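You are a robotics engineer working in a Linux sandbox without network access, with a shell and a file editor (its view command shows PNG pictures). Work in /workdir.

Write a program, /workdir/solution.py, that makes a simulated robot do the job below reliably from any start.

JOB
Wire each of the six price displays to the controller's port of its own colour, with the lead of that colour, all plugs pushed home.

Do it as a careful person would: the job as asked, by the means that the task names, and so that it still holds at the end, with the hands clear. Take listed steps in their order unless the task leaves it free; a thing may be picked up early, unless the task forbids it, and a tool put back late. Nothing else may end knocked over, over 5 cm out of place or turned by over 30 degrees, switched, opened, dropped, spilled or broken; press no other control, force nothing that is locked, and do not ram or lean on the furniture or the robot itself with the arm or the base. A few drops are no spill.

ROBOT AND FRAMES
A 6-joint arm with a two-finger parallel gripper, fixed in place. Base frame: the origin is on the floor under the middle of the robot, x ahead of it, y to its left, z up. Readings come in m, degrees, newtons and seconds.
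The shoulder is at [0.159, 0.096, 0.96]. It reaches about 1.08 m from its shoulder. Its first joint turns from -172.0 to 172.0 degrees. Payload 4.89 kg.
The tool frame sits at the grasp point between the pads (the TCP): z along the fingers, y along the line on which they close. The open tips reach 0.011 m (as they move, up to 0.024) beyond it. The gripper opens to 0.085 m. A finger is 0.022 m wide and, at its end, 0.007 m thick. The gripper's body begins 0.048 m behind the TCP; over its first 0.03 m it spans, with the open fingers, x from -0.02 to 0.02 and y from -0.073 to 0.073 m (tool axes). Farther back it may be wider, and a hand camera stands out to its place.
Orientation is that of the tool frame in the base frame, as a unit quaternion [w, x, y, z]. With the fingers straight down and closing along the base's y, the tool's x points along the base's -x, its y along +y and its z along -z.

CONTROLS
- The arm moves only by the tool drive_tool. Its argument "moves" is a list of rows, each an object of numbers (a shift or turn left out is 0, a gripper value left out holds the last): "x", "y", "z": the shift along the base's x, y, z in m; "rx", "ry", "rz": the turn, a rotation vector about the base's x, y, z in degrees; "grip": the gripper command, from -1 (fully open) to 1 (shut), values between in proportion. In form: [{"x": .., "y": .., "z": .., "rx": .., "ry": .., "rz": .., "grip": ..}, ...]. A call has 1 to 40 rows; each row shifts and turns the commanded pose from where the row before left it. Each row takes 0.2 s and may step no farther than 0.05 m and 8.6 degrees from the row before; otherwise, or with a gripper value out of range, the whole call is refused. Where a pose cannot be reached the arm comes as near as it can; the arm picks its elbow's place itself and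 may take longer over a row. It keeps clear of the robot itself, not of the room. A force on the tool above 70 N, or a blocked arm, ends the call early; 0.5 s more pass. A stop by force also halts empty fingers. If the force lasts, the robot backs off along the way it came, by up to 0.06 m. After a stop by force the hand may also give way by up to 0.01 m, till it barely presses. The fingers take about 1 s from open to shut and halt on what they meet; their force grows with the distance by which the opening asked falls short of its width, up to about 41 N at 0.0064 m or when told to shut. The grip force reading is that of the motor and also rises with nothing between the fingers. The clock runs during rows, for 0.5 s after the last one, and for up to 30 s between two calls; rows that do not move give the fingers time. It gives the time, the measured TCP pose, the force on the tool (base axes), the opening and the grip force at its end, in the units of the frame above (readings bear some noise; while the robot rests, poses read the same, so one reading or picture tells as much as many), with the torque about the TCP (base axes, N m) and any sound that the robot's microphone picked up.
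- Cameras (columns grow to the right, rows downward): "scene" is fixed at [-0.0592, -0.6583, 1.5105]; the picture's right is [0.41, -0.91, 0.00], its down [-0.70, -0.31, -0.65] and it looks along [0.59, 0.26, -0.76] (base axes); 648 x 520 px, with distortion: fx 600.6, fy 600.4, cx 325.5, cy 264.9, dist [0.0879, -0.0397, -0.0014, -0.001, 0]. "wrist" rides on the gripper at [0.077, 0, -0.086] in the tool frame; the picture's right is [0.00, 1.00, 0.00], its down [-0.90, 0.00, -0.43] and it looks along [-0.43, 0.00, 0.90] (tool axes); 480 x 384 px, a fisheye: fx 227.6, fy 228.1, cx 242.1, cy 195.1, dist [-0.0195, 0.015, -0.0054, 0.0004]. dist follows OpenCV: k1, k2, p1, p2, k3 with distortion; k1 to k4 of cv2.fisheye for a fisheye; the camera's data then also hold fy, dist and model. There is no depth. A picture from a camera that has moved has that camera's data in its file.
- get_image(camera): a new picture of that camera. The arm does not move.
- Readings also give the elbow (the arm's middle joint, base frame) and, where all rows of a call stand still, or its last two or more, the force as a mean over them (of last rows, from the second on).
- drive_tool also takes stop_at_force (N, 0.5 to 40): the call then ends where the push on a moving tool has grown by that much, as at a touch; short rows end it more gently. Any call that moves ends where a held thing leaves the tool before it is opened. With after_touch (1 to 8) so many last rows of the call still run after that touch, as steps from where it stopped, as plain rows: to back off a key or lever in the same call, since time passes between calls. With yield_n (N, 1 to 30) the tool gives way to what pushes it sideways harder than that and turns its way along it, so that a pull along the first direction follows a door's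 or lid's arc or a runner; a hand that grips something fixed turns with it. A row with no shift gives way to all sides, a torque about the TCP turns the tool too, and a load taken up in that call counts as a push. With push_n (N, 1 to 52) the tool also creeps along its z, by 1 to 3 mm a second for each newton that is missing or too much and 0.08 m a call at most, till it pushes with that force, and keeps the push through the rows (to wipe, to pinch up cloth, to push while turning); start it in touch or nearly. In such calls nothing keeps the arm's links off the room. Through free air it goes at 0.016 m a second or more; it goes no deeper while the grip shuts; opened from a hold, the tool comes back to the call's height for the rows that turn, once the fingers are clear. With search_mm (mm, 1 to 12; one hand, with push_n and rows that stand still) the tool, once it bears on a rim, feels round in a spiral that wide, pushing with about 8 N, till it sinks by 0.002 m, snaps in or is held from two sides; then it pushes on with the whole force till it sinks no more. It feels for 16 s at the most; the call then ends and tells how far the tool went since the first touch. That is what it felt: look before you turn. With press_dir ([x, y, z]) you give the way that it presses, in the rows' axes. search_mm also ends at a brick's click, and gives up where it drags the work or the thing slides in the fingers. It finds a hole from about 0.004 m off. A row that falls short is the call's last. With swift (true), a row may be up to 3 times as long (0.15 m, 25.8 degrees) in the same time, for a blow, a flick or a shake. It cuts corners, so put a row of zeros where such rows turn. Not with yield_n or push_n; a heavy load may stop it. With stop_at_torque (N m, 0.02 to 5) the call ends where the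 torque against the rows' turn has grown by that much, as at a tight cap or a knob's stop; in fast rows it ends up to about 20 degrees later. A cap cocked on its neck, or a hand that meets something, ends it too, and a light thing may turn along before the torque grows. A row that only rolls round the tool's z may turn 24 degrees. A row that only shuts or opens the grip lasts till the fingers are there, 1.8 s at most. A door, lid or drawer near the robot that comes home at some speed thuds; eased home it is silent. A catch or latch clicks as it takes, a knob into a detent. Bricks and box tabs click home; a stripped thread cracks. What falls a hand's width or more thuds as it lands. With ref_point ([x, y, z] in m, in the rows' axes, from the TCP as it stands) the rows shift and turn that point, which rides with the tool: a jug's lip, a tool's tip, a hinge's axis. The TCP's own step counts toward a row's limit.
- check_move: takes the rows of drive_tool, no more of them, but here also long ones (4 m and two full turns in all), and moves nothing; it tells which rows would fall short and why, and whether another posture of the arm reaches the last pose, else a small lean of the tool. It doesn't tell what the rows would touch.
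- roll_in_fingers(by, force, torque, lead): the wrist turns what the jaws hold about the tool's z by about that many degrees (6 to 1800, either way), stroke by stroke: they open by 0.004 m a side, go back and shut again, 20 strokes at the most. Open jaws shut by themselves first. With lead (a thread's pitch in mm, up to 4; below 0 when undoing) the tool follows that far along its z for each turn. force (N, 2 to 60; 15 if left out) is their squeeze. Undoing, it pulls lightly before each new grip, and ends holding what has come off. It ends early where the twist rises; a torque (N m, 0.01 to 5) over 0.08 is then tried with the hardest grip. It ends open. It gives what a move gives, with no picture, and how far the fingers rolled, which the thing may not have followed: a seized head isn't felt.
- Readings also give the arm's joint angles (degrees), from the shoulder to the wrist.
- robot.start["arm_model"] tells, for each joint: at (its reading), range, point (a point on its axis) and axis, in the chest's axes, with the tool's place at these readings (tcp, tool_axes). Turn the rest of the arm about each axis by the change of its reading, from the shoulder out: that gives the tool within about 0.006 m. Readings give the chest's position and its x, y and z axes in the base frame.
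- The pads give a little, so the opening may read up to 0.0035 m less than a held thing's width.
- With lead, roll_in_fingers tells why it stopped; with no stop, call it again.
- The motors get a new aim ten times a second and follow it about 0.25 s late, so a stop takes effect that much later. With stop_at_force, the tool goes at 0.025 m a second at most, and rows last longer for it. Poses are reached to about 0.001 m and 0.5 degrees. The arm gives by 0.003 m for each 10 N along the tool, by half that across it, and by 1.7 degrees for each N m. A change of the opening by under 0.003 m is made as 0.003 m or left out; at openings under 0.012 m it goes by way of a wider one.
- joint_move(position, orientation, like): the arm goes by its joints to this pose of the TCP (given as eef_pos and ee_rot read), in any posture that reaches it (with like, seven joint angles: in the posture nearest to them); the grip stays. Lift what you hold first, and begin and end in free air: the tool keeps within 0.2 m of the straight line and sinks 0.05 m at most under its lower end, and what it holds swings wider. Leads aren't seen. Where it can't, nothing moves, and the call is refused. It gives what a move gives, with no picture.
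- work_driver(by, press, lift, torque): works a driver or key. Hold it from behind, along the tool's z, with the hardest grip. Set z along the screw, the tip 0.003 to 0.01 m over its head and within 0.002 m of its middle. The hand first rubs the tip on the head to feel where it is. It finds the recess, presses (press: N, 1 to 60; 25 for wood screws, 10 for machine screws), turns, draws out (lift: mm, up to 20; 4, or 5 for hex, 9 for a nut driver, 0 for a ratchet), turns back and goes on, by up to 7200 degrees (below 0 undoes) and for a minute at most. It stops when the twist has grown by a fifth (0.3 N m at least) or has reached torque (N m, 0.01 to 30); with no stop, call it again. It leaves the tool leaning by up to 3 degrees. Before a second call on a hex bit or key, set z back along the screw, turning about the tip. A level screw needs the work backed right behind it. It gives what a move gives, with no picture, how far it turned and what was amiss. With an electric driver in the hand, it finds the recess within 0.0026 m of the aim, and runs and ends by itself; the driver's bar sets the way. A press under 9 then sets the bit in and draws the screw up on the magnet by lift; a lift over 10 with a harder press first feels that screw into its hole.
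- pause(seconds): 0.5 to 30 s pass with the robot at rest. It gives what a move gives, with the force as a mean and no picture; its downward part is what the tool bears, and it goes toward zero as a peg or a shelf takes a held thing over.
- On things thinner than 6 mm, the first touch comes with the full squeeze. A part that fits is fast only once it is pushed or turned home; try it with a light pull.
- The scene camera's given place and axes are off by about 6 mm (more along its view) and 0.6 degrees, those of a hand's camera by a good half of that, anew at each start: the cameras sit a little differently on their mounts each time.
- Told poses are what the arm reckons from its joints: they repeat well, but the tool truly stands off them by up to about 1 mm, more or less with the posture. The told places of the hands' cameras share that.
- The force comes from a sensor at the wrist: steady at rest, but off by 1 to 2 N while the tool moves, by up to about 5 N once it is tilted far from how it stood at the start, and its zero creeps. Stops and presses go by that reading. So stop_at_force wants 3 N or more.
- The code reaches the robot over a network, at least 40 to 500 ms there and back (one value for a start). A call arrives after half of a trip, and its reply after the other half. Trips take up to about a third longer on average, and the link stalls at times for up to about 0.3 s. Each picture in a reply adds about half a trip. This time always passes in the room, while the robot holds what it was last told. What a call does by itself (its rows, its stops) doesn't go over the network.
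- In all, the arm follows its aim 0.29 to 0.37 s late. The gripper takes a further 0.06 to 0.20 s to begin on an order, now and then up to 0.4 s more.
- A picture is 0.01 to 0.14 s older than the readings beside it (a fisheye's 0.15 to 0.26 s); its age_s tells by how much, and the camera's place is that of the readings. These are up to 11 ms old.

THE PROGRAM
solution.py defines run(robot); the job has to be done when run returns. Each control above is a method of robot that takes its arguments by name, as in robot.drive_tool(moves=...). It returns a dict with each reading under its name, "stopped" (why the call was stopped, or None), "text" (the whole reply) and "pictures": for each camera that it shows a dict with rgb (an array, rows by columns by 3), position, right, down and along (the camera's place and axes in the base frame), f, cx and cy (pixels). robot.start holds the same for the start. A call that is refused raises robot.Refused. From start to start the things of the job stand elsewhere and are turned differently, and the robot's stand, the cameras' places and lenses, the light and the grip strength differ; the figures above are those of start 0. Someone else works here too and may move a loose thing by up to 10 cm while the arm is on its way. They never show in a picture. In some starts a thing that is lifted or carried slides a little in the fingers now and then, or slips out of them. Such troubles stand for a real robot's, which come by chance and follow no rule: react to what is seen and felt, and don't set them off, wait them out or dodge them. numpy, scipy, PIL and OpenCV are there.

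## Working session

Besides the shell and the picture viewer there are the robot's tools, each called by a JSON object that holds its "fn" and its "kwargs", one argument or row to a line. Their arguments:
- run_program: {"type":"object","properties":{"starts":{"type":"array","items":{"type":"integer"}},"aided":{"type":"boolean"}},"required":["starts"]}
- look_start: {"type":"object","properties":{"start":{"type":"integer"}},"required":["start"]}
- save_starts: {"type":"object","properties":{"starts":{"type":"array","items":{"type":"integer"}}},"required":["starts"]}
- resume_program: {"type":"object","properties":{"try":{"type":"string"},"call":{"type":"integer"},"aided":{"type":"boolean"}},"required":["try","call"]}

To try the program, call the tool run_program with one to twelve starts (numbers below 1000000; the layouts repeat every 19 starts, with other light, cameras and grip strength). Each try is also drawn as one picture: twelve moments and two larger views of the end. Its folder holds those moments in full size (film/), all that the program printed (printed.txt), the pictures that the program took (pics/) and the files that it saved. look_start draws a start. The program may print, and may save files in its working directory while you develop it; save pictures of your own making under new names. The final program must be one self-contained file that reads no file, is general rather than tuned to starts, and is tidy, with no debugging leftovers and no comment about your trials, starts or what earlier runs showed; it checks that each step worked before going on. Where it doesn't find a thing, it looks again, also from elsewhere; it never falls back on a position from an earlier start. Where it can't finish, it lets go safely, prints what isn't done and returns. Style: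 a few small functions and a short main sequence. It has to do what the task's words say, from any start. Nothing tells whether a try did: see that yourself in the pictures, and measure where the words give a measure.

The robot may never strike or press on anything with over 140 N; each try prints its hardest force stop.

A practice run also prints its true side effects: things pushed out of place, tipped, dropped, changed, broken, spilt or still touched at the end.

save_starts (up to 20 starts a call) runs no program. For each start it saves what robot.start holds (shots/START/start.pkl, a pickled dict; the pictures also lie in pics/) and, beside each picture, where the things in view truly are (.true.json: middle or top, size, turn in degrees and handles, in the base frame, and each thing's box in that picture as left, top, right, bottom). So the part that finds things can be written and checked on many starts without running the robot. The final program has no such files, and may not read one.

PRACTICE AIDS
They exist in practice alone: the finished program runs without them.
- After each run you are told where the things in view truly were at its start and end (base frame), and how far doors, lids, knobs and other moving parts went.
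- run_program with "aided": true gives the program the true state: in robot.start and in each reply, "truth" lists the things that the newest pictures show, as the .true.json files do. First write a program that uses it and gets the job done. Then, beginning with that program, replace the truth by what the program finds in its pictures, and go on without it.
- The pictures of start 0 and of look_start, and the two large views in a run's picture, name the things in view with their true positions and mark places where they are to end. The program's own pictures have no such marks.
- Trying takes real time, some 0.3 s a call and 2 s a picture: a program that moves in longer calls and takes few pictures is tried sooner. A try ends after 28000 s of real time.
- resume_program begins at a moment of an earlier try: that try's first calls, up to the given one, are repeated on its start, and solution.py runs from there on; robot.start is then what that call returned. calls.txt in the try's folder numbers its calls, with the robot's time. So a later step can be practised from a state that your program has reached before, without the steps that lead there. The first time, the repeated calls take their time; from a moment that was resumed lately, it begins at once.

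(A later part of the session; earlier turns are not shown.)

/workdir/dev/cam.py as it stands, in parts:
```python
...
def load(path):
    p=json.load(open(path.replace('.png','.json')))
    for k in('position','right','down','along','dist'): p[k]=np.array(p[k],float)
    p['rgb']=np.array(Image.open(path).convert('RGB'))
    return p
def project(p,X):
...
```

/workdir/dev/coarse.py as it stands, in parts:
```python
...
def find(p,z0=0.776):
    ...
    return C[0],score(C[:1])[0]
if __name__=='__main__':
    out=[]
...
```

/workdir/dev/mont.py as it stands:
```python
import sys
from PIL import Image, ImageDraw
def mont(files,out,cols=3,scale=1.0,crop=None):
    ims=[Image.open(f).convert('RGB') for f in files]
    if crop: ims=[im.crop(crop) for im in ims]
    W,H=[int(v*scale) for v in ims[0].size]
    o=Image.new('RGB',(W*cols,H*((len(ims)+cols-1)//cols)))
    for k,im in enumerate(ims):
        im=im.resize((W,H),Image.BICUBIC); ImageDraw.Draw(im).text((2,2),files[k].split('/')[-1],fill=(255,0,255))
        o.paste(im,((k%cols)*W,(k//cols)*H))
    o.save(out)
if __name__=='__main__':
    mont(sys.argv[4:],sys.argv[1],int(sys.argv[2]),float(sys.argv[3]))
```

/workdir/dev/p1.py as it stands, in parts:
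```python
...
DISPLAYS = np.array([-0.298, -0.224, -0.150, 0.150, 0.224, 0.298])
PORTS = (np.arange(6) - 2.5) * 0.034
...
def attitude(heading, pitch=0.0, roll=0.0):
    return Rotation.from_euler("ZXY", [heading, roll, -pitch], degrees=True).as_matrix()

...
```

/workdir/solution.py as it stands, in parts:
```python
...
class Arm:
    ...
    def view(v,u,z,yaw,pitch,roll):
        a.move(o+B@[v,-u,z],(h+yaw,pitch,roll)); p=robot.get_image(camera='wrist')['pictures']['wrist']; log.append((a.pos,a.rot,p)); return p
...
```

```bash
cd /workdir; ls runs/007_start9; cat > dev/calib.py <<'EOF'
import sys,time,pickle,json; sys.path.insert(0,'dev')
from cam import *
from p1 import *
import coarse
np.set_printoptions(precision=2,suppress=True,linewidth=200)
SOCK=np.r_[DISPLAYS,PORTS]
def adj(p,m):
    q=dict(p); A=np.c_[p['right'],p['down'],p['along']]
    q['position']=p['position']+A@m[:3]; A=A@Rotation.from_rotvec(m[3:6]).as_matrix()
    q['right'],q['down'],q['along']=A.T; return q
def railpt(r,X):
    # X: (right, behind, up)
    X=np.asarray(X,float); return r[:3]+np.stack([X[...,1],-X[...,0],X[...,2]],-1)@attitude(np.degrees(r[3])).T
def holes(p,r,reach):
    out=[]
    V=p['rgb'].astype(np.float32).max(-1)
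    res=.00025
    for k,u in enumerate(SOCK):
        c=railpt(r,[u,0,0]); d=c-p['position']; L=np.linalg.norm(d)
        f=attitude(np.degrees(r[3]))[:,0]
        if d@f/L<0.4 or L>0.28: continue
        uv=project(p,c)
        if not(15<uv[1]<222 and np.hypot(*(uv-[p['cx'],p['cy']]))<215) and not (abs(uv[0]-p['cx'])<55 and 15<uv[1]<310): continue
        hw,hh=(.009,.0055) if k>=6 else(.006,.006)
        a=np.arange(-hw-reach,hw+reach,res); b=np.arange(-hh-reach,hh+reach,res)
        G=np.stack(np.meshgrid(a,b),-1)
        q=project(p,railpt(r,np.stack([u+G[...,0],0*G[...,0],G[...,1]],-1))).astype(np.float32)
        I=cv2.remap(V,q[...,0],q[...,1],cv2.INTER_LINEAR)
        ta=np.arange(-round(hw/res),round(hw/res)+1)*res; tb=np.arange(-round(hh/res),round(hh/res)+1)*res
        A,B=np.meshgrid(ta,tb)
        T=((abs(A)>.0068)|(abs(B)>.003)) if k>=6 else np.hypot(A,B)>.0032
        T=cv2.GaussianBlur(T.astype(np.float32),(0,0),3)
        M=cv2.matchTemplate(I,T,cv2.TM_CCOEFF_NORMED); _,s,_,(j,i)=cv2.minMaxLoc(M)
        if s<0.7: continue
        out.append((k,project(p,railpt(r,[u+a[j+T.shape[1]//2],0,b[i+T.shape[0]//2]])),s))
    return out
def fit(P,r,verbose=False,sockets=False):
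    x=np.r_[r,np.zeros(6)]
    for reach in(.006,.004,.002):
        obs=[holes(adj(p,x[4:]),x[:4],reach) for p in P]
        def res(x):
            return np.concatenate([(project(adj(p,x[4:]),railpt(x[:4],[[SOCK[k],0,0] for k,_,_ in o]))-[uv for _,uv,_ in o]).ravel() for p,o in zip(P,obs) if o]+[x[4:]/([.003]*3+[.006]*3)*.3])
        s=least_squares(res,x,loss='soft_l1',f_scale=.4,x_scale=.01); x=s.x
    C=np.linalg.inv(s.jac.T@s.jac)*s.fun.var()
    if verbose: print('n',[len(o) for o in obs],'rms',s.fun.std().round(2),'sd',np.sqrt(np.diag(C))*1000)
    if sockets:
        for k in range(12):
            O=[(adj(p,x[4:]),uv) for p,o in zip(P,obs) for kk,uv,_ in o if kk==k]
            if len(O)>2:
                t=least_squares(lambda d:np.concatenate([project(p,railpt(x[:4],[SOCK[k]+d[0],d[1],d[2]]))-uv for p,uv in O]),np.zeros(3),x_scale=.001); print('   ',k,len(O),t.x*1000)
    return x
if __name__=='__main__':
  for i in(0,2,3,9,11,15):
    L=pickle.load(open(f'runs/007_start{i}/log.pkl','rb')); P=[l[2] for l in L]
    c,s=coarse.find(P[0]); r=np.array([c[0],c[1],c[3],c[2]])
    t=time.time(); x=fit(P[:10],r,True,i in(0,9))
    print(i,'rail',np.round(x[:3]*1000,1),np.degrees(x[3]).round(2),'mount',x[4:7]*1000,np.degrees(x[7:]),round(time.time()-t,1))
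    pos,rot,p=L[-2]; q=adj(p,x[4:])
    im=Image.fromarray(p['rgb']).resize((1920,1536),Image.BICUBIC)
    from PIL import ImageDraw
    D=ImageDraw.Draw(im)
    for sy in(-1,1):
        pts=[(.011,.0425,.011),(.011,.049,.011),(.011,.049,-.0265),(.011,.0425,-.0265),(.011,.0425,.011),(-.011,.0425,.011),(-.011,.0425,-.0265),(.011,.0425,-.0265)]
        uv=(project(q,pos+(np.array(pts)*[1,sy,1])@rot.T)+.5)*4
        D.line([tuple(v) for v in uv],fill=(255,0,0))
    im.crop((480,880,1500,1300)).save(f'v/f{i}.png'); np.save(f'dev/cal{i}.npy',x)
EOF
python3 dev/calib.py; python3 dev/mont.py v/a.png 2 0.9 v/f{0,2,3,9,11,15}.png
```

```text
calls.txt
film
film.png
log.pkl
pics
printed.txt
solution.py
n [3, 8, 8, 7, 6, 4, 4, 6, 7, 3] rms 0.14 sd [0.06 0.05 0.1  0.27 0.12 0.18 0.09 0.73 0.55 0.26]
    2 5 [ 0.19 -0.16  0.09]
    3 5 [-0.2  -0.12  0.11]
    6 6 [-0.1   0.04 -0.05]
    7 7 [ 0.06 -0.09  0.13]
    8 8 [0.03 0.06 0.  ]
    9 8 [ 0.01 -0.11  0.13]
    10 7 [0.05 0.02 0.  ]
    11 6 [-0.15 -0.12  0.01]
0 rail [ 513.3 -619.4  775. ] -90.04 mount [-3.54  1.9   1.1 ] [0.21 0.1  0.24] 0.6
n [4, 9, 9, 6, 6, 4, 4, 6, 6, 3] rms 0.17 sd [0.06 0.07 0.11 0.32 0.12 0.19 0.1  0.83 0.57 0.29]
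2 rail [518.7 565.7 775.7] 0.02 mount [ 3.31 -4.3   7.37] [0.12 0.16 0.04] 0.6
n [0, 8, 8, 7, 6, 4, 4, 6, 7, 4] rms 0.16 sd [0.06 0.07 0.1  0.31 0.14 0.23 0.09 0.96 0.64 0.28]
3 rail [820.5 116.1 775.7] 0.02 mount [-3.25  2.54  1.61] [-0.13 -0.02  0.15] 0.6
n [0, 8, 8, 7, 6, 4, 4, 6, 7, 4] rms 0.22 sd [0.11 0.09 0.18 0.48 0.24 0.38 0.16 1.54 1.02 0.47]
    2 5 [ 0.05 -0.18  0.2 ]
    3 5 [ 0.14  0.25 -0.22]
    6 6 [-0.01  0.02  0.02]
    7 7 [ 0.03 -0.02  0.09]
    8 7 [ 0.03 -0.04  0.12]
    9 7 [-0.02 -0.02 -0.08]
    10 7 [ 0.01 -0.08  0.09]
    11 6 [-0.06  0.03 -0.09]
9 rail [ 363.9 -569.8  774.9] -90.14 mount [ 1.42  1.58 -4.81] [-0.26  0.03  0.05] 0.6
n [0, 8, 8, 7, 6, 4, 4, 6, 7, 4] rms 0.17 sd [0.07 0.07 0.13 0.35 0.16 0.26 0.12 1.08 0.72 0.31]
11 rail [ 377.9 -711.1  775.1] -45.01 mount [-0.95  0.29 -0.42] [-0.39  0.4   0.11] 0.6
n [1, 8, 9, 6, 6, 4, 4, 6, 7, 4] rms 0.22 sd [0.11 0.09 0.15 0.45 0.2  0.32 0.13 1.35 0.84 0.42]
15 rail [ 464.1 -619.2  776. ] -90.01 mount [-2.96 -1.89  4.21] [-0.14 -0.12 -0.49] 0.6
```

View /workdir/v/a.png

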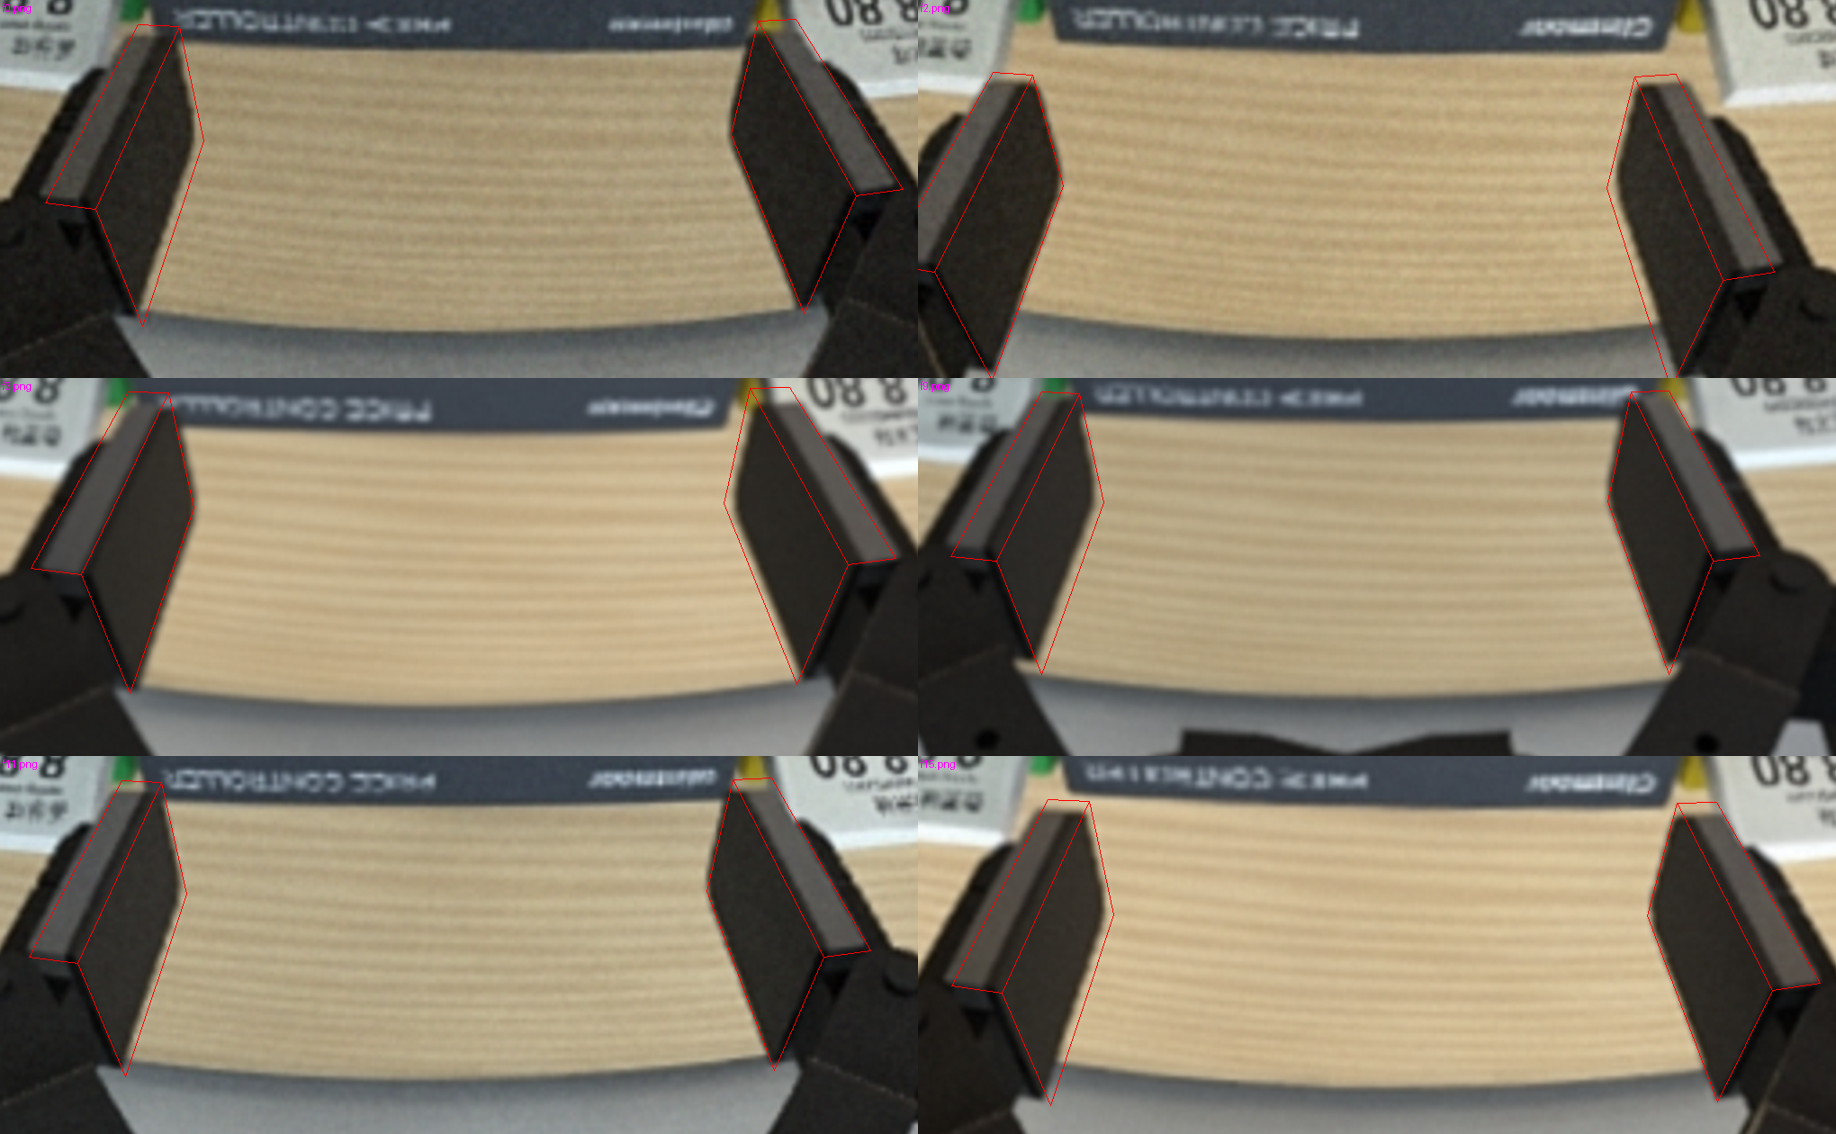

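```bash
cd /workdir; cat > dev/col.py <<'EOF'
import sys,time,pickle,json; sys.path.insert(0,'dev')
from calib import *
np.set_printoptions(precision=3,suppress=True,linewidth=200)
def chroma(rgb):
    f=cv2.GaussianBlur(rgb.astype(np.float32),(0,0),.7)+2; return f/f.sum(-1,keepdims=True)
for i in(0,2,3,9,11,15):
    L=pickle.load(open(f'runs/007_start{i}/log.pkl','rb')); x=np.load(f'dev/cal{i}.npy')
    th=json.load(open(f'shots/{i}/pics/000_scene.true.json'))['things']
    S={}; W=[]
    for _,_,p in L:
        q=adj(p,x[4:]); ch=chroma(p['rgb']); w=np.median(ch[20:150,120:360].reshape(-1,3),0); W.append(w)
        for t in th:
            if 'plug' in t['name']:
                X=np.array(t['centre'])+[0,0,.004]; u,v=project(q,X)
                if 5<v<200 and np.hypot(u-242,v-195)<200 and np.linalg.norm(X-q['position'])<.4: S.setdefault(t['name'].split()[0],[]).append(ch[int(round(v)),int(round(u))]-w)
    print(i,'wood',np.mean(W,0),np.std(W,0))
    for k,v in S.items():
        v=np.array(v); m=np.median(v,0); print('    ',k,m,np.percentile(v@m/(m@m),[0,10,90,100]).round(2),len(v))
EOF
python3 dev/col.py
```

```text
0 wood [0.379 0.344 0.276] [0.003 0.001 0.003]
     red [ 0.201 -0.134 -0.069] [0.84 0.88 1.07 1.09] 14
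     orange [ 0.148 -0.021 -0.121] [0.86 0.87 1.18 1.21] 12
     yellow [ 0.078  0.07  -0.147] [0.82 0.9  1.12 1.16] 21
     blue [-0.208 -0.045  0.255] [0.75 0.8  1.08 1.14] 16
     green [-0.167  0.158  0.011] [0.9  0.92 1.18 1.21] 7
2 wood [0.386 0.345 0.269] [0.002 0.001 0.003]
     red [ 0.203 -0.132 -0.069] [0.81 0.86 1.19 1.23] 11
     orange [ 0.134 -0.021 -0.112] [0.79 0.84 1.18 1.24] 11
     yellow [ 0.072  0.068 -0.138] [0.82 0.9  1.14 1.21] 20
     green [-0.161  0.146  0.011] [0.74 0.79 1.09 1.13] 8
     blue [-0.199 -0.04   0.236] [0.84 0.86 1.09 1.21] 23
3 wood [0.379 0.342 0.278] [0.003 0.001 0.003]
     red [ 0.197 -0.13  -0.067] [0.87 0.91 1.11 1.18] 15
     orange [ 0.13  -0.02  -0.107] [0.76 0.83 1.14 1.16] 11
     yellow [ 0.072  0.068 -0.14 ] [0.73 0.8  1.06 1.17] 22
     green [-0.168  0.157  0.013] [0.58 0.7  1.08 1.16] 10
     blue [-0.209 -0.046  0.258] [0.81 0.88 1.12 1.14] 21
9 wood [0.378 0.343 0.279] [0.003 0.001 0.003]
     red [ 0.178 -0.122 -0.057] [0.66 0.83 1.08 1.21] 14
     orange [ 0.147 -0.027 -0.121] [0.58 0.71 1.08 1.09] 12
     yellow [ 0.072  0.065 -0.136] [0.88 0.9  1.11 1.24] 22
     green [-0.162  0.149  0.014] [0.56 0.82 1.07 1.09] 8
     blue [-0.208 -0.05   0.26 ] [0.88 0.91 1.05 1.13] 22
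11 wood [0.372 0.344 0.283] [0.003 0.001 0.003]
     red [ 0.18  -0.121 -0.059] [0.94 0.96 1.07 1.08] 13
     orange [ 0.125 -0.017 -0.108] [0.72 0.81 1.2  1.26] 9
     yellow [ 0.074  0.068 -0.14 ] [0.72 0.94 1.14 1.26] 24
     green [-0.161  0.146  0.013] [0.64 0.88 1.21 1.21] 9
     blue [-0.192 -0.042  0.236] [0.73 0.88 1.1  1.24] 23
15 wood [0.38  0.343 0.277] [0.003 0.001 0.003]
     red [ 0.173 -0.115 -0.059] [0.69 0.78 1.24 1.31] 12
     orange [ 0.136 -0.015 -0.122] [0.81 0.86 1.09 1.12] 7
     yellow [ 0.066  0.067 -0.134] [0.8  0.91 1.14 1.26] 23
     green [-0.154  0.136  0.016] [0.78 0.84 1.13 1.16] 9
     blue [-0.207 -0.042  0.25 ] [0.92 0.94 1.1  1.11] 16
```

```bash
cd /workdir; cat > dev/see.py <<'EOF'
"""Wires six price displays to their controller, each with the lead of its own colour.

Lengths are in metres and angles in degrees. Once the rail with the displays and the controller
has been measured, everything is reckoned in the rail's frame: the origin lies amid the
controller's ports, x points into the sockets, y to the left and z up.
"""
from dataclasses import dataclass, replace
from functools import cached_property

import cv2
import numpy as np
from scipy.optimize import least_squares, linear_sum_assignment
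from scipy.spatial.transform import Rotation

# Colours, as shares of red, green and blue: the table's, and how the leads differ from it.
WOOD = np.array([0.379, 0.343, 0.278])
TINTS = {"red": (0.190, -0.126, -0.064), "orange": (0.137, -0.021, -0.116),
         "yellow": (0.072, 0.068, -0.140), "green": (-0.162, 0.149, 0.013),
         "blue": (-0.204, -0.045, 0.249), "purple": (-0.055, -0.135, 0.190)}
COLOURS = list(TINTS)

# The rail: where its sockets lie along it, the table under it, and boxes round its parts.
SOCKETS = {"round": np.array([0.298, 0.224, 0.150, -0.150, -0.224, -0.298]),
           "flat": (2.5 - np.arange(6)) * 0.034}
TABLE = -0.0357
RAIL_BOXES = np.array([[(0.0, -0.108, TABLE), (0.066, 0.108, 0.031)],
                       [(0.0, -0.333, TABLE), (0.066, 0.333, 0.021)],
                       [(0.028, 0.115, TABLE), (0.066, 0.333, 0.090)],
                       [(0.028, -0.333, TABLE), (0.066, -0.115, 0.090)]])

# The plugs: a body, the metal pin ahead of it and the cord's sleeve behind it.
WIDTH = {"flat": 0.016, "round": 0.012}
HEIGHT = {"flat": 0.011, "round": 0.012}
HALF_BODY, PIN, SLEEVE, CORD = 0.014, 0.009, 0.009, 0.004

# The hand: the pads' half width and thickness, and how far their tips reach beyond the TCP.
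HALF_PAD, PAD, TIP = 0.011, 0.007, 0.024
HAND_DOWN = np.diag([-1.0, 1.0, -1.0])
UP = np.array([0.0, 0.0, 1.0])


# ---------------------------------------------------------------- geometry

def attitude(heading, pitch=0.0, roll=0.0):
    """Axes (ahead, left, up) after a turn, a roll about the heading and a lift of the nose."""
    return Rotation.from_euler("ZXY", [heading, roll, -pitch], degrees=True).as_matrix()


def angles(axes):
    """The heading, pitch and roll that `attitude` turns into these axes."""
    heading, roll, dip = Rotation.from_matrix(axes).as_euler("ZXY", degrees=True)
    return np.array([heading, -dip, roll])


def wrap(angle):
    return (angle + 180) % 360 - 180


def grid(xs, ys, zs):
    """All points with these coordinates, one to a row."""
    return np.stack(np.meshgrid(xs, ys, zs, indexing="ij"), -1).reshape(-1, 3)


def ring(x, radius, count=12):
    turn = np.arange(count) * 2 * np.pi / count
    return np.c_[np.full(count, x), radius * np.cos(turn), radius * np.sin(turn)]


def hits_box(start, rays, box):
    """Which rays from `start` meet the box (its low and its high corner)."""
    ends = [(corner - start).astype(np.float32) / (rays + 1e-9) for corner in box]
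    return np.maximum(np.minimum(*ends).max(-1), 0) < np.maximum(*ends).min(-1)


@dataclass
class Plug:
    colour: str
    kind: str
    pos: np.ndarray
    att: np.ndarray
    misfit: float = 0.0

    @property
    def axes(self):
        return attitude(*self.att)

    def place(self, points):
        return self.pos + np.asarray(points) @ self.axes.T

    def parts(self):
        """Corner points of the body and of the sleeve."""
        if self.kind == "flat":
            body = grid([-1, 1], [-1, 1], [-1, 1]) * [HALF_BODY, 0.0078, 0.0053]
        else:
            body = np.r_[ring(-HALF_BODY, 0.006), ring(HALF_BODY, 0.006)]
        sleeve = np.r_[ring(-HALF_BODY, 0.004, 8), ring(-HALF_BODY - SLEEVE, 0.0027, 8)]
        return self.place(body), self.place(sleeve)


# ---------------------------------------------------------------- pictures

def colour_maps(rgb):
    """For each pixel and each of the six colours, how surely (0 to 1) the pixel shows it."""
    smooth = cv2.GaussianBlur(rgb.astype(np.float32), (0, 0), 0.7) + 3
    total = smooth.sum(-1, keepdims=True)
    shares = smooth / total
    sample = shares[::4, ::4].reshape(-1, 3)
    wooden = sample[np.linalg.norm(sample - WOOD, axis=1) < 0.04]
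    shift = shares - (np.median(wooden, 0) if len(wooden) > 100 else WOOD).astype(np.float32)
    tints = np.array(list(TINTS.values()), np.float32)
    size = np.linalg.norm(tints, axis=1)
    along = shift @ (tints.T / size)
    nearest = along == along.max(-1, keepdims=True)
    return np.clip((along / size - 0.33) / 0.24, 0, 1) * nearest * (total > 75)


class View:
    """A picture with its camera, placed in the frame (x, y, z, heading) and with its mount's
    error (a shift and a rotation vector, in the camera's axes) put right."""

    def __init__(self, picture, frame=np.zeros(4), mount=np.zeros(6)):
        self.picture = picture
        axes = np.c_[picture["right"], picture["down"], picture["along"]]
        back = attitude(frame[3]).T
        self.pos = back @ (picture["position"] + axes @ mount[:3] - frame[:3])
        self.axes = back @ axes @ Rotation.from_rotvec(mount[3:], degrees=True).as_matrix()
        self.focal = np.array([picture["f"], picture.get("fy", picture["f"])])
        self.centre = np.array([picture["cx"], picture["cy"]])
        self.fisheye = picture.get("model") == "fisheye"
        self.dist = np.array(picture.get("dist", np.zeros(5)), float)
        self.blind = np.zeros(picture["rgb"].shape[:2], np.float32)

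    @cached_property
    def colours(self):
        return colour_maps(self.picture["rgb"])

    def project(self, points):
        x, y, z = np.moveaxis((np.asarray(points) - self.pos) @ self.axes, -1, 0)
        k = self.dist
        if self.fisheye:
            r = np.hypot(x, y) + 1e-12
            t = np.arctan2(r, z)
            scale = t * np.polyval([*k[3::-1], 1], t * t) / r
            u, v = x * scale, y * scale
        else:
            x, y = np.clip(np.array([x, y]) / np.maximum(z, 1e-6), -1.2, 1.2)
            r2 = x * x + y * y
            scale = np.polyval([k[4], k[1], k[0], 1], r2)
            u = x * scale + 2 * k[2] * x * y + k[3] * (r2 + 2 * x * x)
            v = y * scale + 2 * k[3] * x * y + k[2] * (r2 + 2 * y * y)
        return np.stack([u, v], -1) * self.focal + self.centre

    def rays(self, pixels):
        """Unit directions in which these pixels look."""
        lens = np.c_[np.r_[np.diag(self.focal), [[0, 0]]], [*self.centre, 1]]
        undistort = cv2.fisheye.undistortPoints if self.fisheye else cv2.undistortPoints
        flat = undistort(np.asarray(pixels, float).reshape(-1, 1, 2), lens, self.dist)[:, 0]
        rays = np.c_[flat, np.ones(len(flat))] @ self.axes.T
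        return rays / np.linalg.norm(rays, axis=1, keepdims=True)

    def sample(self, layer, points, outside=0.0):
        """A layer of the picture at the places where these points (rows by columns) show."""
        pixels = self.project(points).astype(np.float32)
        return cv2.remap(np.ascontiguousarray(layer), pixels, None, cv2.INTER_LINEAR,
                         borderValue=(outside,) * 4)

    def layers(self, colour):
        """Where this colour shows, and where it would show if it were there."""
        own = self.colours[..., COLOURS.index(colour)]
        return own, (1 - self.blind) * (1 - (self.colours.sum(-1) - own))

    def block(self, boxes, origin=np.zeros(3), axes=np.eye(3)):
        """Marks as blind what these boxes hide, and the lens's dark rim."""
        rows, columns = self.blind.shape
        pixels = np.mgrid[0:columns:2, 0:rows:2].T.reshape(-1, 2) + 0.5
        hidden = np.linalg.norm((pixels - self.centre) / self.focal, axis=1) > 1.0
        rays = (self.rays(pixels) @ axes).astype(np.float32)
        for box in boxes:
            hidden |= hits_box((self.pos - origin) @ axes, rays, box)
        hidden = cv2.resize(hidden.reshape(-1, (columns + 1) // 2).astype(np.float32),
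                            (columns, rows))
        self.blind = np.maximum(self.blind, cv2.dilate(hidden, np.ones((3, 3))))


# ---------------------------------------------------------------- finding plugs

def depth_in(view, parts, pixels):
    """How far (in pixels) each pixel lies inside the outline of the convex parts."""
    depths = []
    for part in parts:
        hull = cv2.convexHull(view.project(part).astype(np.float32))[:, 0].astype(float)
        edges = np.roll(hull, -1, 0) - hull
        inward = edges[:, ::-1] * [-1, 1] / (np.linalg.norm(edges, axis=1, keepdims=True) + 1e-9)
        depths.append((pixels @ inward.T - (hull * inward).sum(1)).min(1))
    return np.max(depths, 0)


def patch(view, plug, margin):
    """The pixels on the plug and round it, the size of a pixel there, and the plug's layers."""
    size = np.linalg.norm(plug.pos - view.pos) / view.focal[0]
    corners = view.project(np.concatenate(plug.parts()))
    limit = np.array(view.blind.shape[::-1]) - 1
    low = np.clip(corners.min(0) - margin / size, 0, limit).astype(int)
    high = np.clip(corners.max(0) + margin / size, 0, limit).astype(int)
    pixels = np.mgrid[low[0]:high[0] + 1, low[1]:high[1] + 1].reshape(2, -1).T
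    pixels = pixels[depth_in(view, plug.parts()[:1], pixels) > -margin / size]
    own, seen = (layer[pixels[:, 1], pixels[:, 0]] for layer in view.layers(plug.colour))
    return pixels, size, own, seen


def fit_plug(views, plug, slack):
    """Fits the plug's outline to the views. `slack` tells how far it may be off along its own
    axes and in heading, pitch and roll. The misfit is a share of the plug's area."""
    slack = np.array(slack, float)
    free = slack > 0
    patches = [(view, *patch(view, plug, 0.005)) for view in views]

    def moved(x):
        change = np.zeros(6)
        change[free] = x * slack[free]
        return replace(plug, pos=plug.place(change[:3]), att=plug.att + change[3:])

    def outlines(x):
        parts = moved(x).parts()
        return [0.5 + 0.5 * np.tanh(1.3 * depth_in(view, parts, pixels))
                for view, pixels, *_ in patches]

    def errors(x):
        return np.concatenate([(inside - own) * seen for inside, (*_, own, seen)
                               in zip(outlines(x), patches)] + [1.5 * x])

    def slopes(x):
        here = errors(x)
        return np.array([(errors(x + step) - here) / 0.02 for step in 0.02 * np.eye(len(x))]).T

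    fit = least_squares(errors, np.zeros(free.sum()), slopes, max_nfev=15, xtol=1e-3, ftol=1e-3)
    area = sum(inside.sum() for inside in outlines(fit.x)) + 1
    shown = sum((inside * own * seen).sum()
                for inside, (*_, own, seen) in zip(outlines(fit.x), patches))
    misfit = 2 * fit.cost / (shown + 1) + max(0.0, 0.6 - shown / area)
    return replace(moved(fit.x), misfit=misfit)


def plug_templates():
    """Weights that pick out a plug with its cord, seen from above at 1 mm a pixel."""
    offsets = grid(np.arange(-32, 33), np.arange(-32, 33), [0])
    templates = []
    for heading in range(0, 360, 10):
        x, y, _ = (offsets @ attitude(heading)).T
        y = abs(y)
        zones = [(0.7, (abs(x) < 13) & (y < 5)), (0.3, (x < -14) & (x > -29) & (y < 1.6)),
                 (-0.4, (abs(x) < 13) & (y > 11) & (y < 15)),
                 (-0.4, (x > 17) & (x < 25) & (y < 6)),
                 (-0.4, (x < -18) & (x > -27) & (y > 5) & (y < 9))]
        weights = sum(weight * zone / zone.sum() for weight, zone in zones)
        templates.append((heading, weights.reshape(65, 65).astype(np.float32)))
    return templates


TEMPLATES = plug_templates()


def find_plugs(view, colour, kinds):
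    """The plugs of this colour that lie on the table under the camera, by kind."""
    reach = 0.95 * (view.pos[2] - TABLE)
    xs, ys = (np.arange(at - reach, at + reach, 0.001) for at in view.pos[:2])
    table = grid(xs, ys, [TABLE + 0.006]).reshape(len(xs), len(ys), 3)
    own, seen = view.layers(colour)
    own = view.sample(own * seen, table)
    scores = np.array([cv2.filter2D(own, -1, weights) for _, weights in TEMPLATES])
    best = scores.max(0)
    found = {}
    for _ in range(4):
        i, j = np.unravel_index(best.argmax(), best.shape)
        if best[i, j] < 0.42:
            break
        cv2.circle(best, (int(j), int(i)), 11, 0, -1)
        att = np.array([TEMPLATES[scores[:, i, j].argmax()][0], 0.0, 0.0])
        fits = [fit_plug([view], Plug(colour, kind, table[i, j], att), (0.005, 0.005, 0, 15, 0, 0))
                for kind in kinds]
        plug = min(fits, key=lambda fit: fit.misfit)
        if plug.misfit < 0.3 and (plug.kind not in found or plug.misfit < found[plug.kind].misfit):
            found[plug.kind] = plug
    return found
EOF
cat > dev/t1.py <<'EOF'
import sys,time,pickle,json; sys.path.insert(0,'dev')
from see import *
from PIL import Image
PAL=np.array([(255,0,0),(255,128,0),(255,255,0),(0,200,0),(0,80,255),(170,0,255)],float)
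np.set_printoptions(precision=3,suppress=True,linewidth=200)
ims=[]
for i in(0,2,3,9,11,15):
    L=pickle.load(open(f'runs/007_start{i}/log.pkl','rb')); x=np.load(f'dev/cal{i}.npy')
    frame=np.r_[x[:3],np.degrees(x[3])]; mount=np.r_[x[4:7],np.degrees(x[7:])]
    th={t['name']:t for t in json.load(open(f'shots/{i}/pics/000_scene.true.json'))['things']}
    B=attitude(frame[3]); out=[]; t=time.time()
    for pos,rot,p in L[-3:]:
        v=View(p,frame,mount); v.block(RAIL_BOXES); v.block([np.array([(-.02,-.075,-.1),(.02,.075,.024)])],B.T@(pos-frame[:3]),B.T@rot)
        im=(v.colours@PAL)*(1-.6*v.blind[...,None])+v.blind[...,None]*60
        for c in COLOURS:
            for k,pl in find_plugs(v,c,['flat','round']).items():
                T=th.get(f'{c} {k} plug'); s=f'{c[0]}{k[0]} {pl.misfit:.2f}'
                if T: s+=f" e{np.linalg.norm((B@pl.pos+frame[:3]-T['centre'])[:2])*1000:.1f}/{wrap(pl.att[0]+frame[3]-T['yaw']-90):.0f}"
                out.append(s)
                for part in pl.parts(): cv2.polylines(im,[cv2.convexHull(v.project(part).astype(np.int32))],True,(255,255,255))
        out.append('||')
        if i in(0,9,15): ims.append(im[:260])
    print(i,round(time.time()-t,1),', '.join(out))
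Image.fromarray(np.vstack([np.hstack(ims[k:k+3]) for k in(0,3,6)]).clip(0,255).astype(np.uint8)).save('v/a.png')
EOF
python3 dev/t1.py
```

```text
0 8.9 yr 0.05 e2.6/1, yf 0.06 e2.1/1, gf 0.03 e2.3/-0, gr 0.03 e2.2/0, bf 0.07 e633.0/82, pr 0.04, pf 0.08, ||, rf 0.06 e1.9/-2, rr 0.04 e1.6/-0, or 0.07 e2.0/0, of 0.03 e2.2/1, yf 0.07 e1.3/-0, yr 0.06 e1.4/-0, gf 0.11 e2.9/0, br 0.03 e2.3/0, bf 0.05 e1.2/2, pf 0.03, pr 0.03, ||, rf 0.03 e0.9/-0, rr 0.03 e0.9/-1, or 0.05 e1.3/0, of 0.05 e2.4/-1, yf 0.05 e1.4/0, yr 0.10 e0.6/-0, br 0.03 e2.0/-1, bf 0.03 e1.3/-0, pf 0.08, ||
2 8.5 yr 0.05 e2.7/-0, yf 0.05 e3.2/1, gf 0.05 e2.0/-0, gr 0.04 e1.9/0, br 0.04 e2.0/1, bf 0.10 e2.5/4, pf 0.04, pr 0.04, ||, rr 0.05 e4.2/-0, rf 0.10 e4.0/0, or 0.04 e3.2/-1, of 0.05 e2.7/-0, yr 0.06 e2.2/1, yf 0.04 e2.3/-1, bf 0.03 e2.1/1, br 0.03 e1.2/1, pf 0.09, pr 0.04, ||, rf 0.03 e2.4/0, rr 0.03 e2.4/-0, of 0.03 e2.6/-1, or 0.05 e1.7/-1, yf 0.05 e2.6/-2, bf 0.06 e2.1/-2, br 0.04 e1.3/-1, ||
3 9.0 yr 0.04 e1.3/-0, yf 0.05 e1.1/-0, gf 0.03 e0.4/-0, gr 0.04 e1.3/0, br 0.04 e1.0/1, bf 0.19 e578.2/93, pf 0.05, pr 0.03, ||, rr 0.04 e1.1/1, rf 0.08 e0.7/2, or 0.05 e0.6/-0, of 0.07 e0.8/-1, yr 0.05 e1.3/0, yf 0.06 e1.9/-1, gf 0.09 e1.7/-2, gr 0.05 e3.4/-0, bf 0.04 e1.5/1, br 0.03 e1.6/-0, pf 0.08, pr 0.04, ||, rf 0.04 e0.9/-0, rr 0.03 e1.2/0, of 0.04 e1.0/-0, or 0.03 e0.5/-0, yr 0.08 e2.6/-1, yf 0.04 e2.0/-1, bf 0.04 e1.3/-1, br 0.03 e1.8/-1, ||
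9 8.4 yr 0.04 e1.9/-1, yf 0.04 e1.8/0, gf 0.04 e1.0/-1, gr 0.04 e0.7/-0, bf 0.12 e589.2/29, pf 0.05, pr 0.03, ||, rr 0.03 e2.1/1, rf 0.07 e1.8/2, or 0.04 e1.8/1, of 0.04 e1.5/-0, yf 0.05 e1.3/0, yr 0.06 e1.3/-0, gf 0.10 e0.6/-2, br 0.03 e0.8/0, bf 0.05 e0.8/0, pf 0.05, pr 0.04, ||, rr 0.03 e0.8/2, rf 0.03 e0.9/0, or 0.03 e1.4/-1, of 0.04 e1.6/-1, yf 0.05 e1.4/-1, yr 0.09 e1.7/-1, bf 0.03 e0.6/-1, br 0.03 e0.2/-1, ||
11 8.6 yr 0.04 e1.5/-0, yf 0.04 e2.4/0, gf 0.03 e0.5/-0, gr 0.03 e0.8/-0, br 0.03 e1.7/2, bf 0.17 e560.7/66, pr 0.03, pf 0.05, ||, rf 0.10 e1.9/1, rr 0.04 e0.9/-0, or 0.08 e1.7/0, yr 0.07 e1.2/0, yf 0.05 e1.3/-1, gf 0.07 e0.4/-3, bf 0.03 e1.8/1, br 0.03 e0.9/1, pr 0.03, pf 0.04, ||, rr 0.04 e0.8/0, rf 0.03 e1.2/-0, or 0.03 e0.6/-0, of 0.04 e1.7/-0, yf 0.05 e1.3/-2, yr 0.12 e42.3/-13, br 0.03 e0.3/-0, bf 0.04 e0.9/-1, ||
15 8.6 yr 0.03 e3.5/-0, yf 0.05 e3.1/1, gf 0.04 e2.4/-0, gr 0.04 e2.0/-0, bf 0.09 e641.3/97, pr 0.03, pf 0.07, ||, rr 0.03 e1.7/1, rf 0.06 e1.3/0, yf 0.07 e2.1/0, yr 0.05 e2.3/-0, gf 0.08 e1.9/-2, bf 0.07 e0.9/2, br 0.03 e1.7/1, pr 0.04, pf 0.06, ||, rf 0.03 e1.8/0, rr 0.02 e1.6/0, of 0.04 e2.2/1, or 0.03 e1.8/-0, yf 0.06 e2.3/-0, yr 0.07 e2.7/1, bf 0.03 e1.3/-0, br 0.03 e1.7/-1, ||
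```

View /workdir/v/a.png

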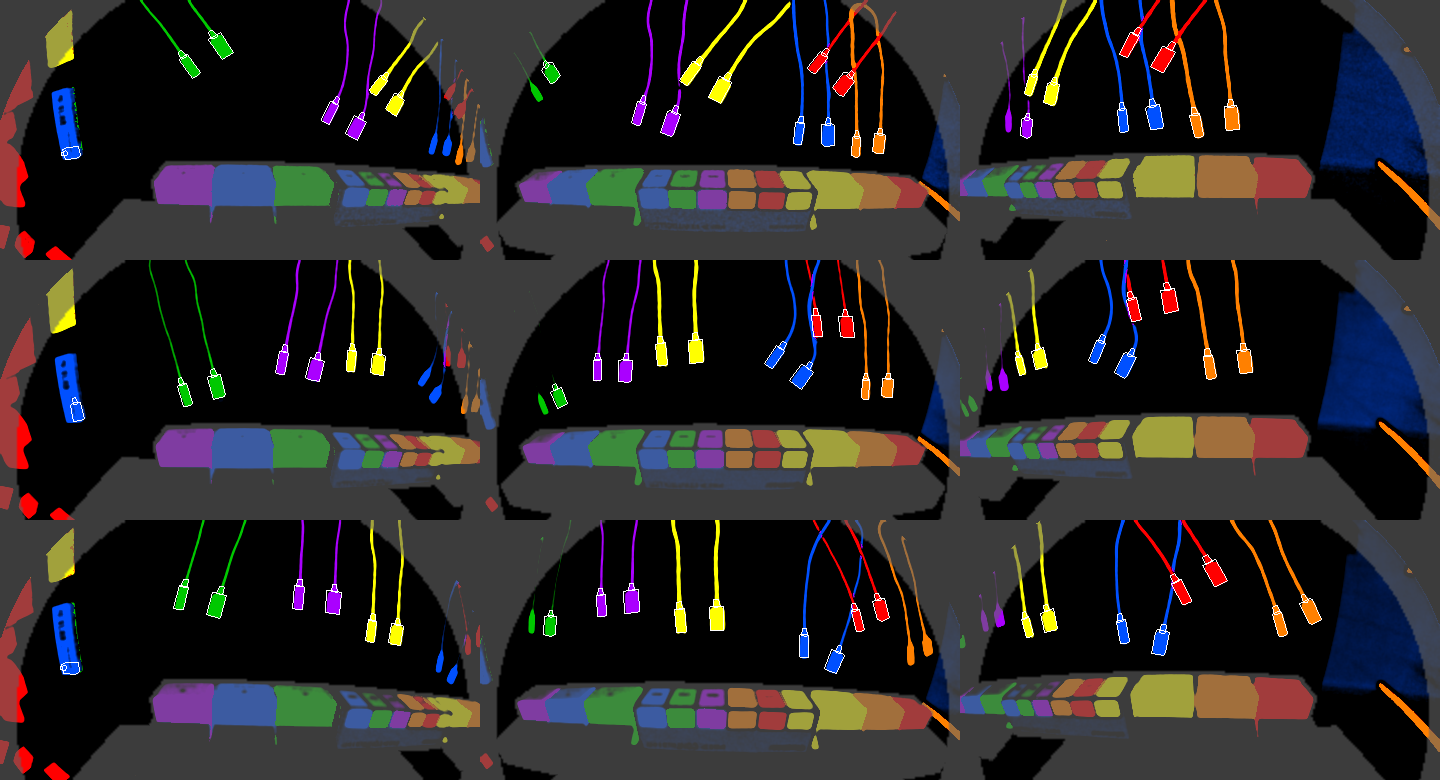

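```bash
cd /workdir; ls; ls dev; wc -l dev/*.py see.py 2>/dev/null
```

```text
dev
pics
runs
shots
solution.py
start0
v
base.py
cal0.npy
cal11.npy
cal15.npy
cal2.npy
cal3.npy
cal9.npy
calib.py
cam.py
coarse.py
col.py
colstat.py
kin.py
mont.py
p1.py
rails.npy
see.py
t1.py
tri.py
   32 dev/base.py
   66 dev/calib.py
   32 dev/cam.py
   51 dev/coarse.py
   18 dev/col.py
   15 dev/colstat.py
   33 dev/kin.py
   13 dev/mont.py
   42 dev/p1.py
  284 dev/see.py
   24 dev/t1.py
   22 dev/tri.py
  632 total
```

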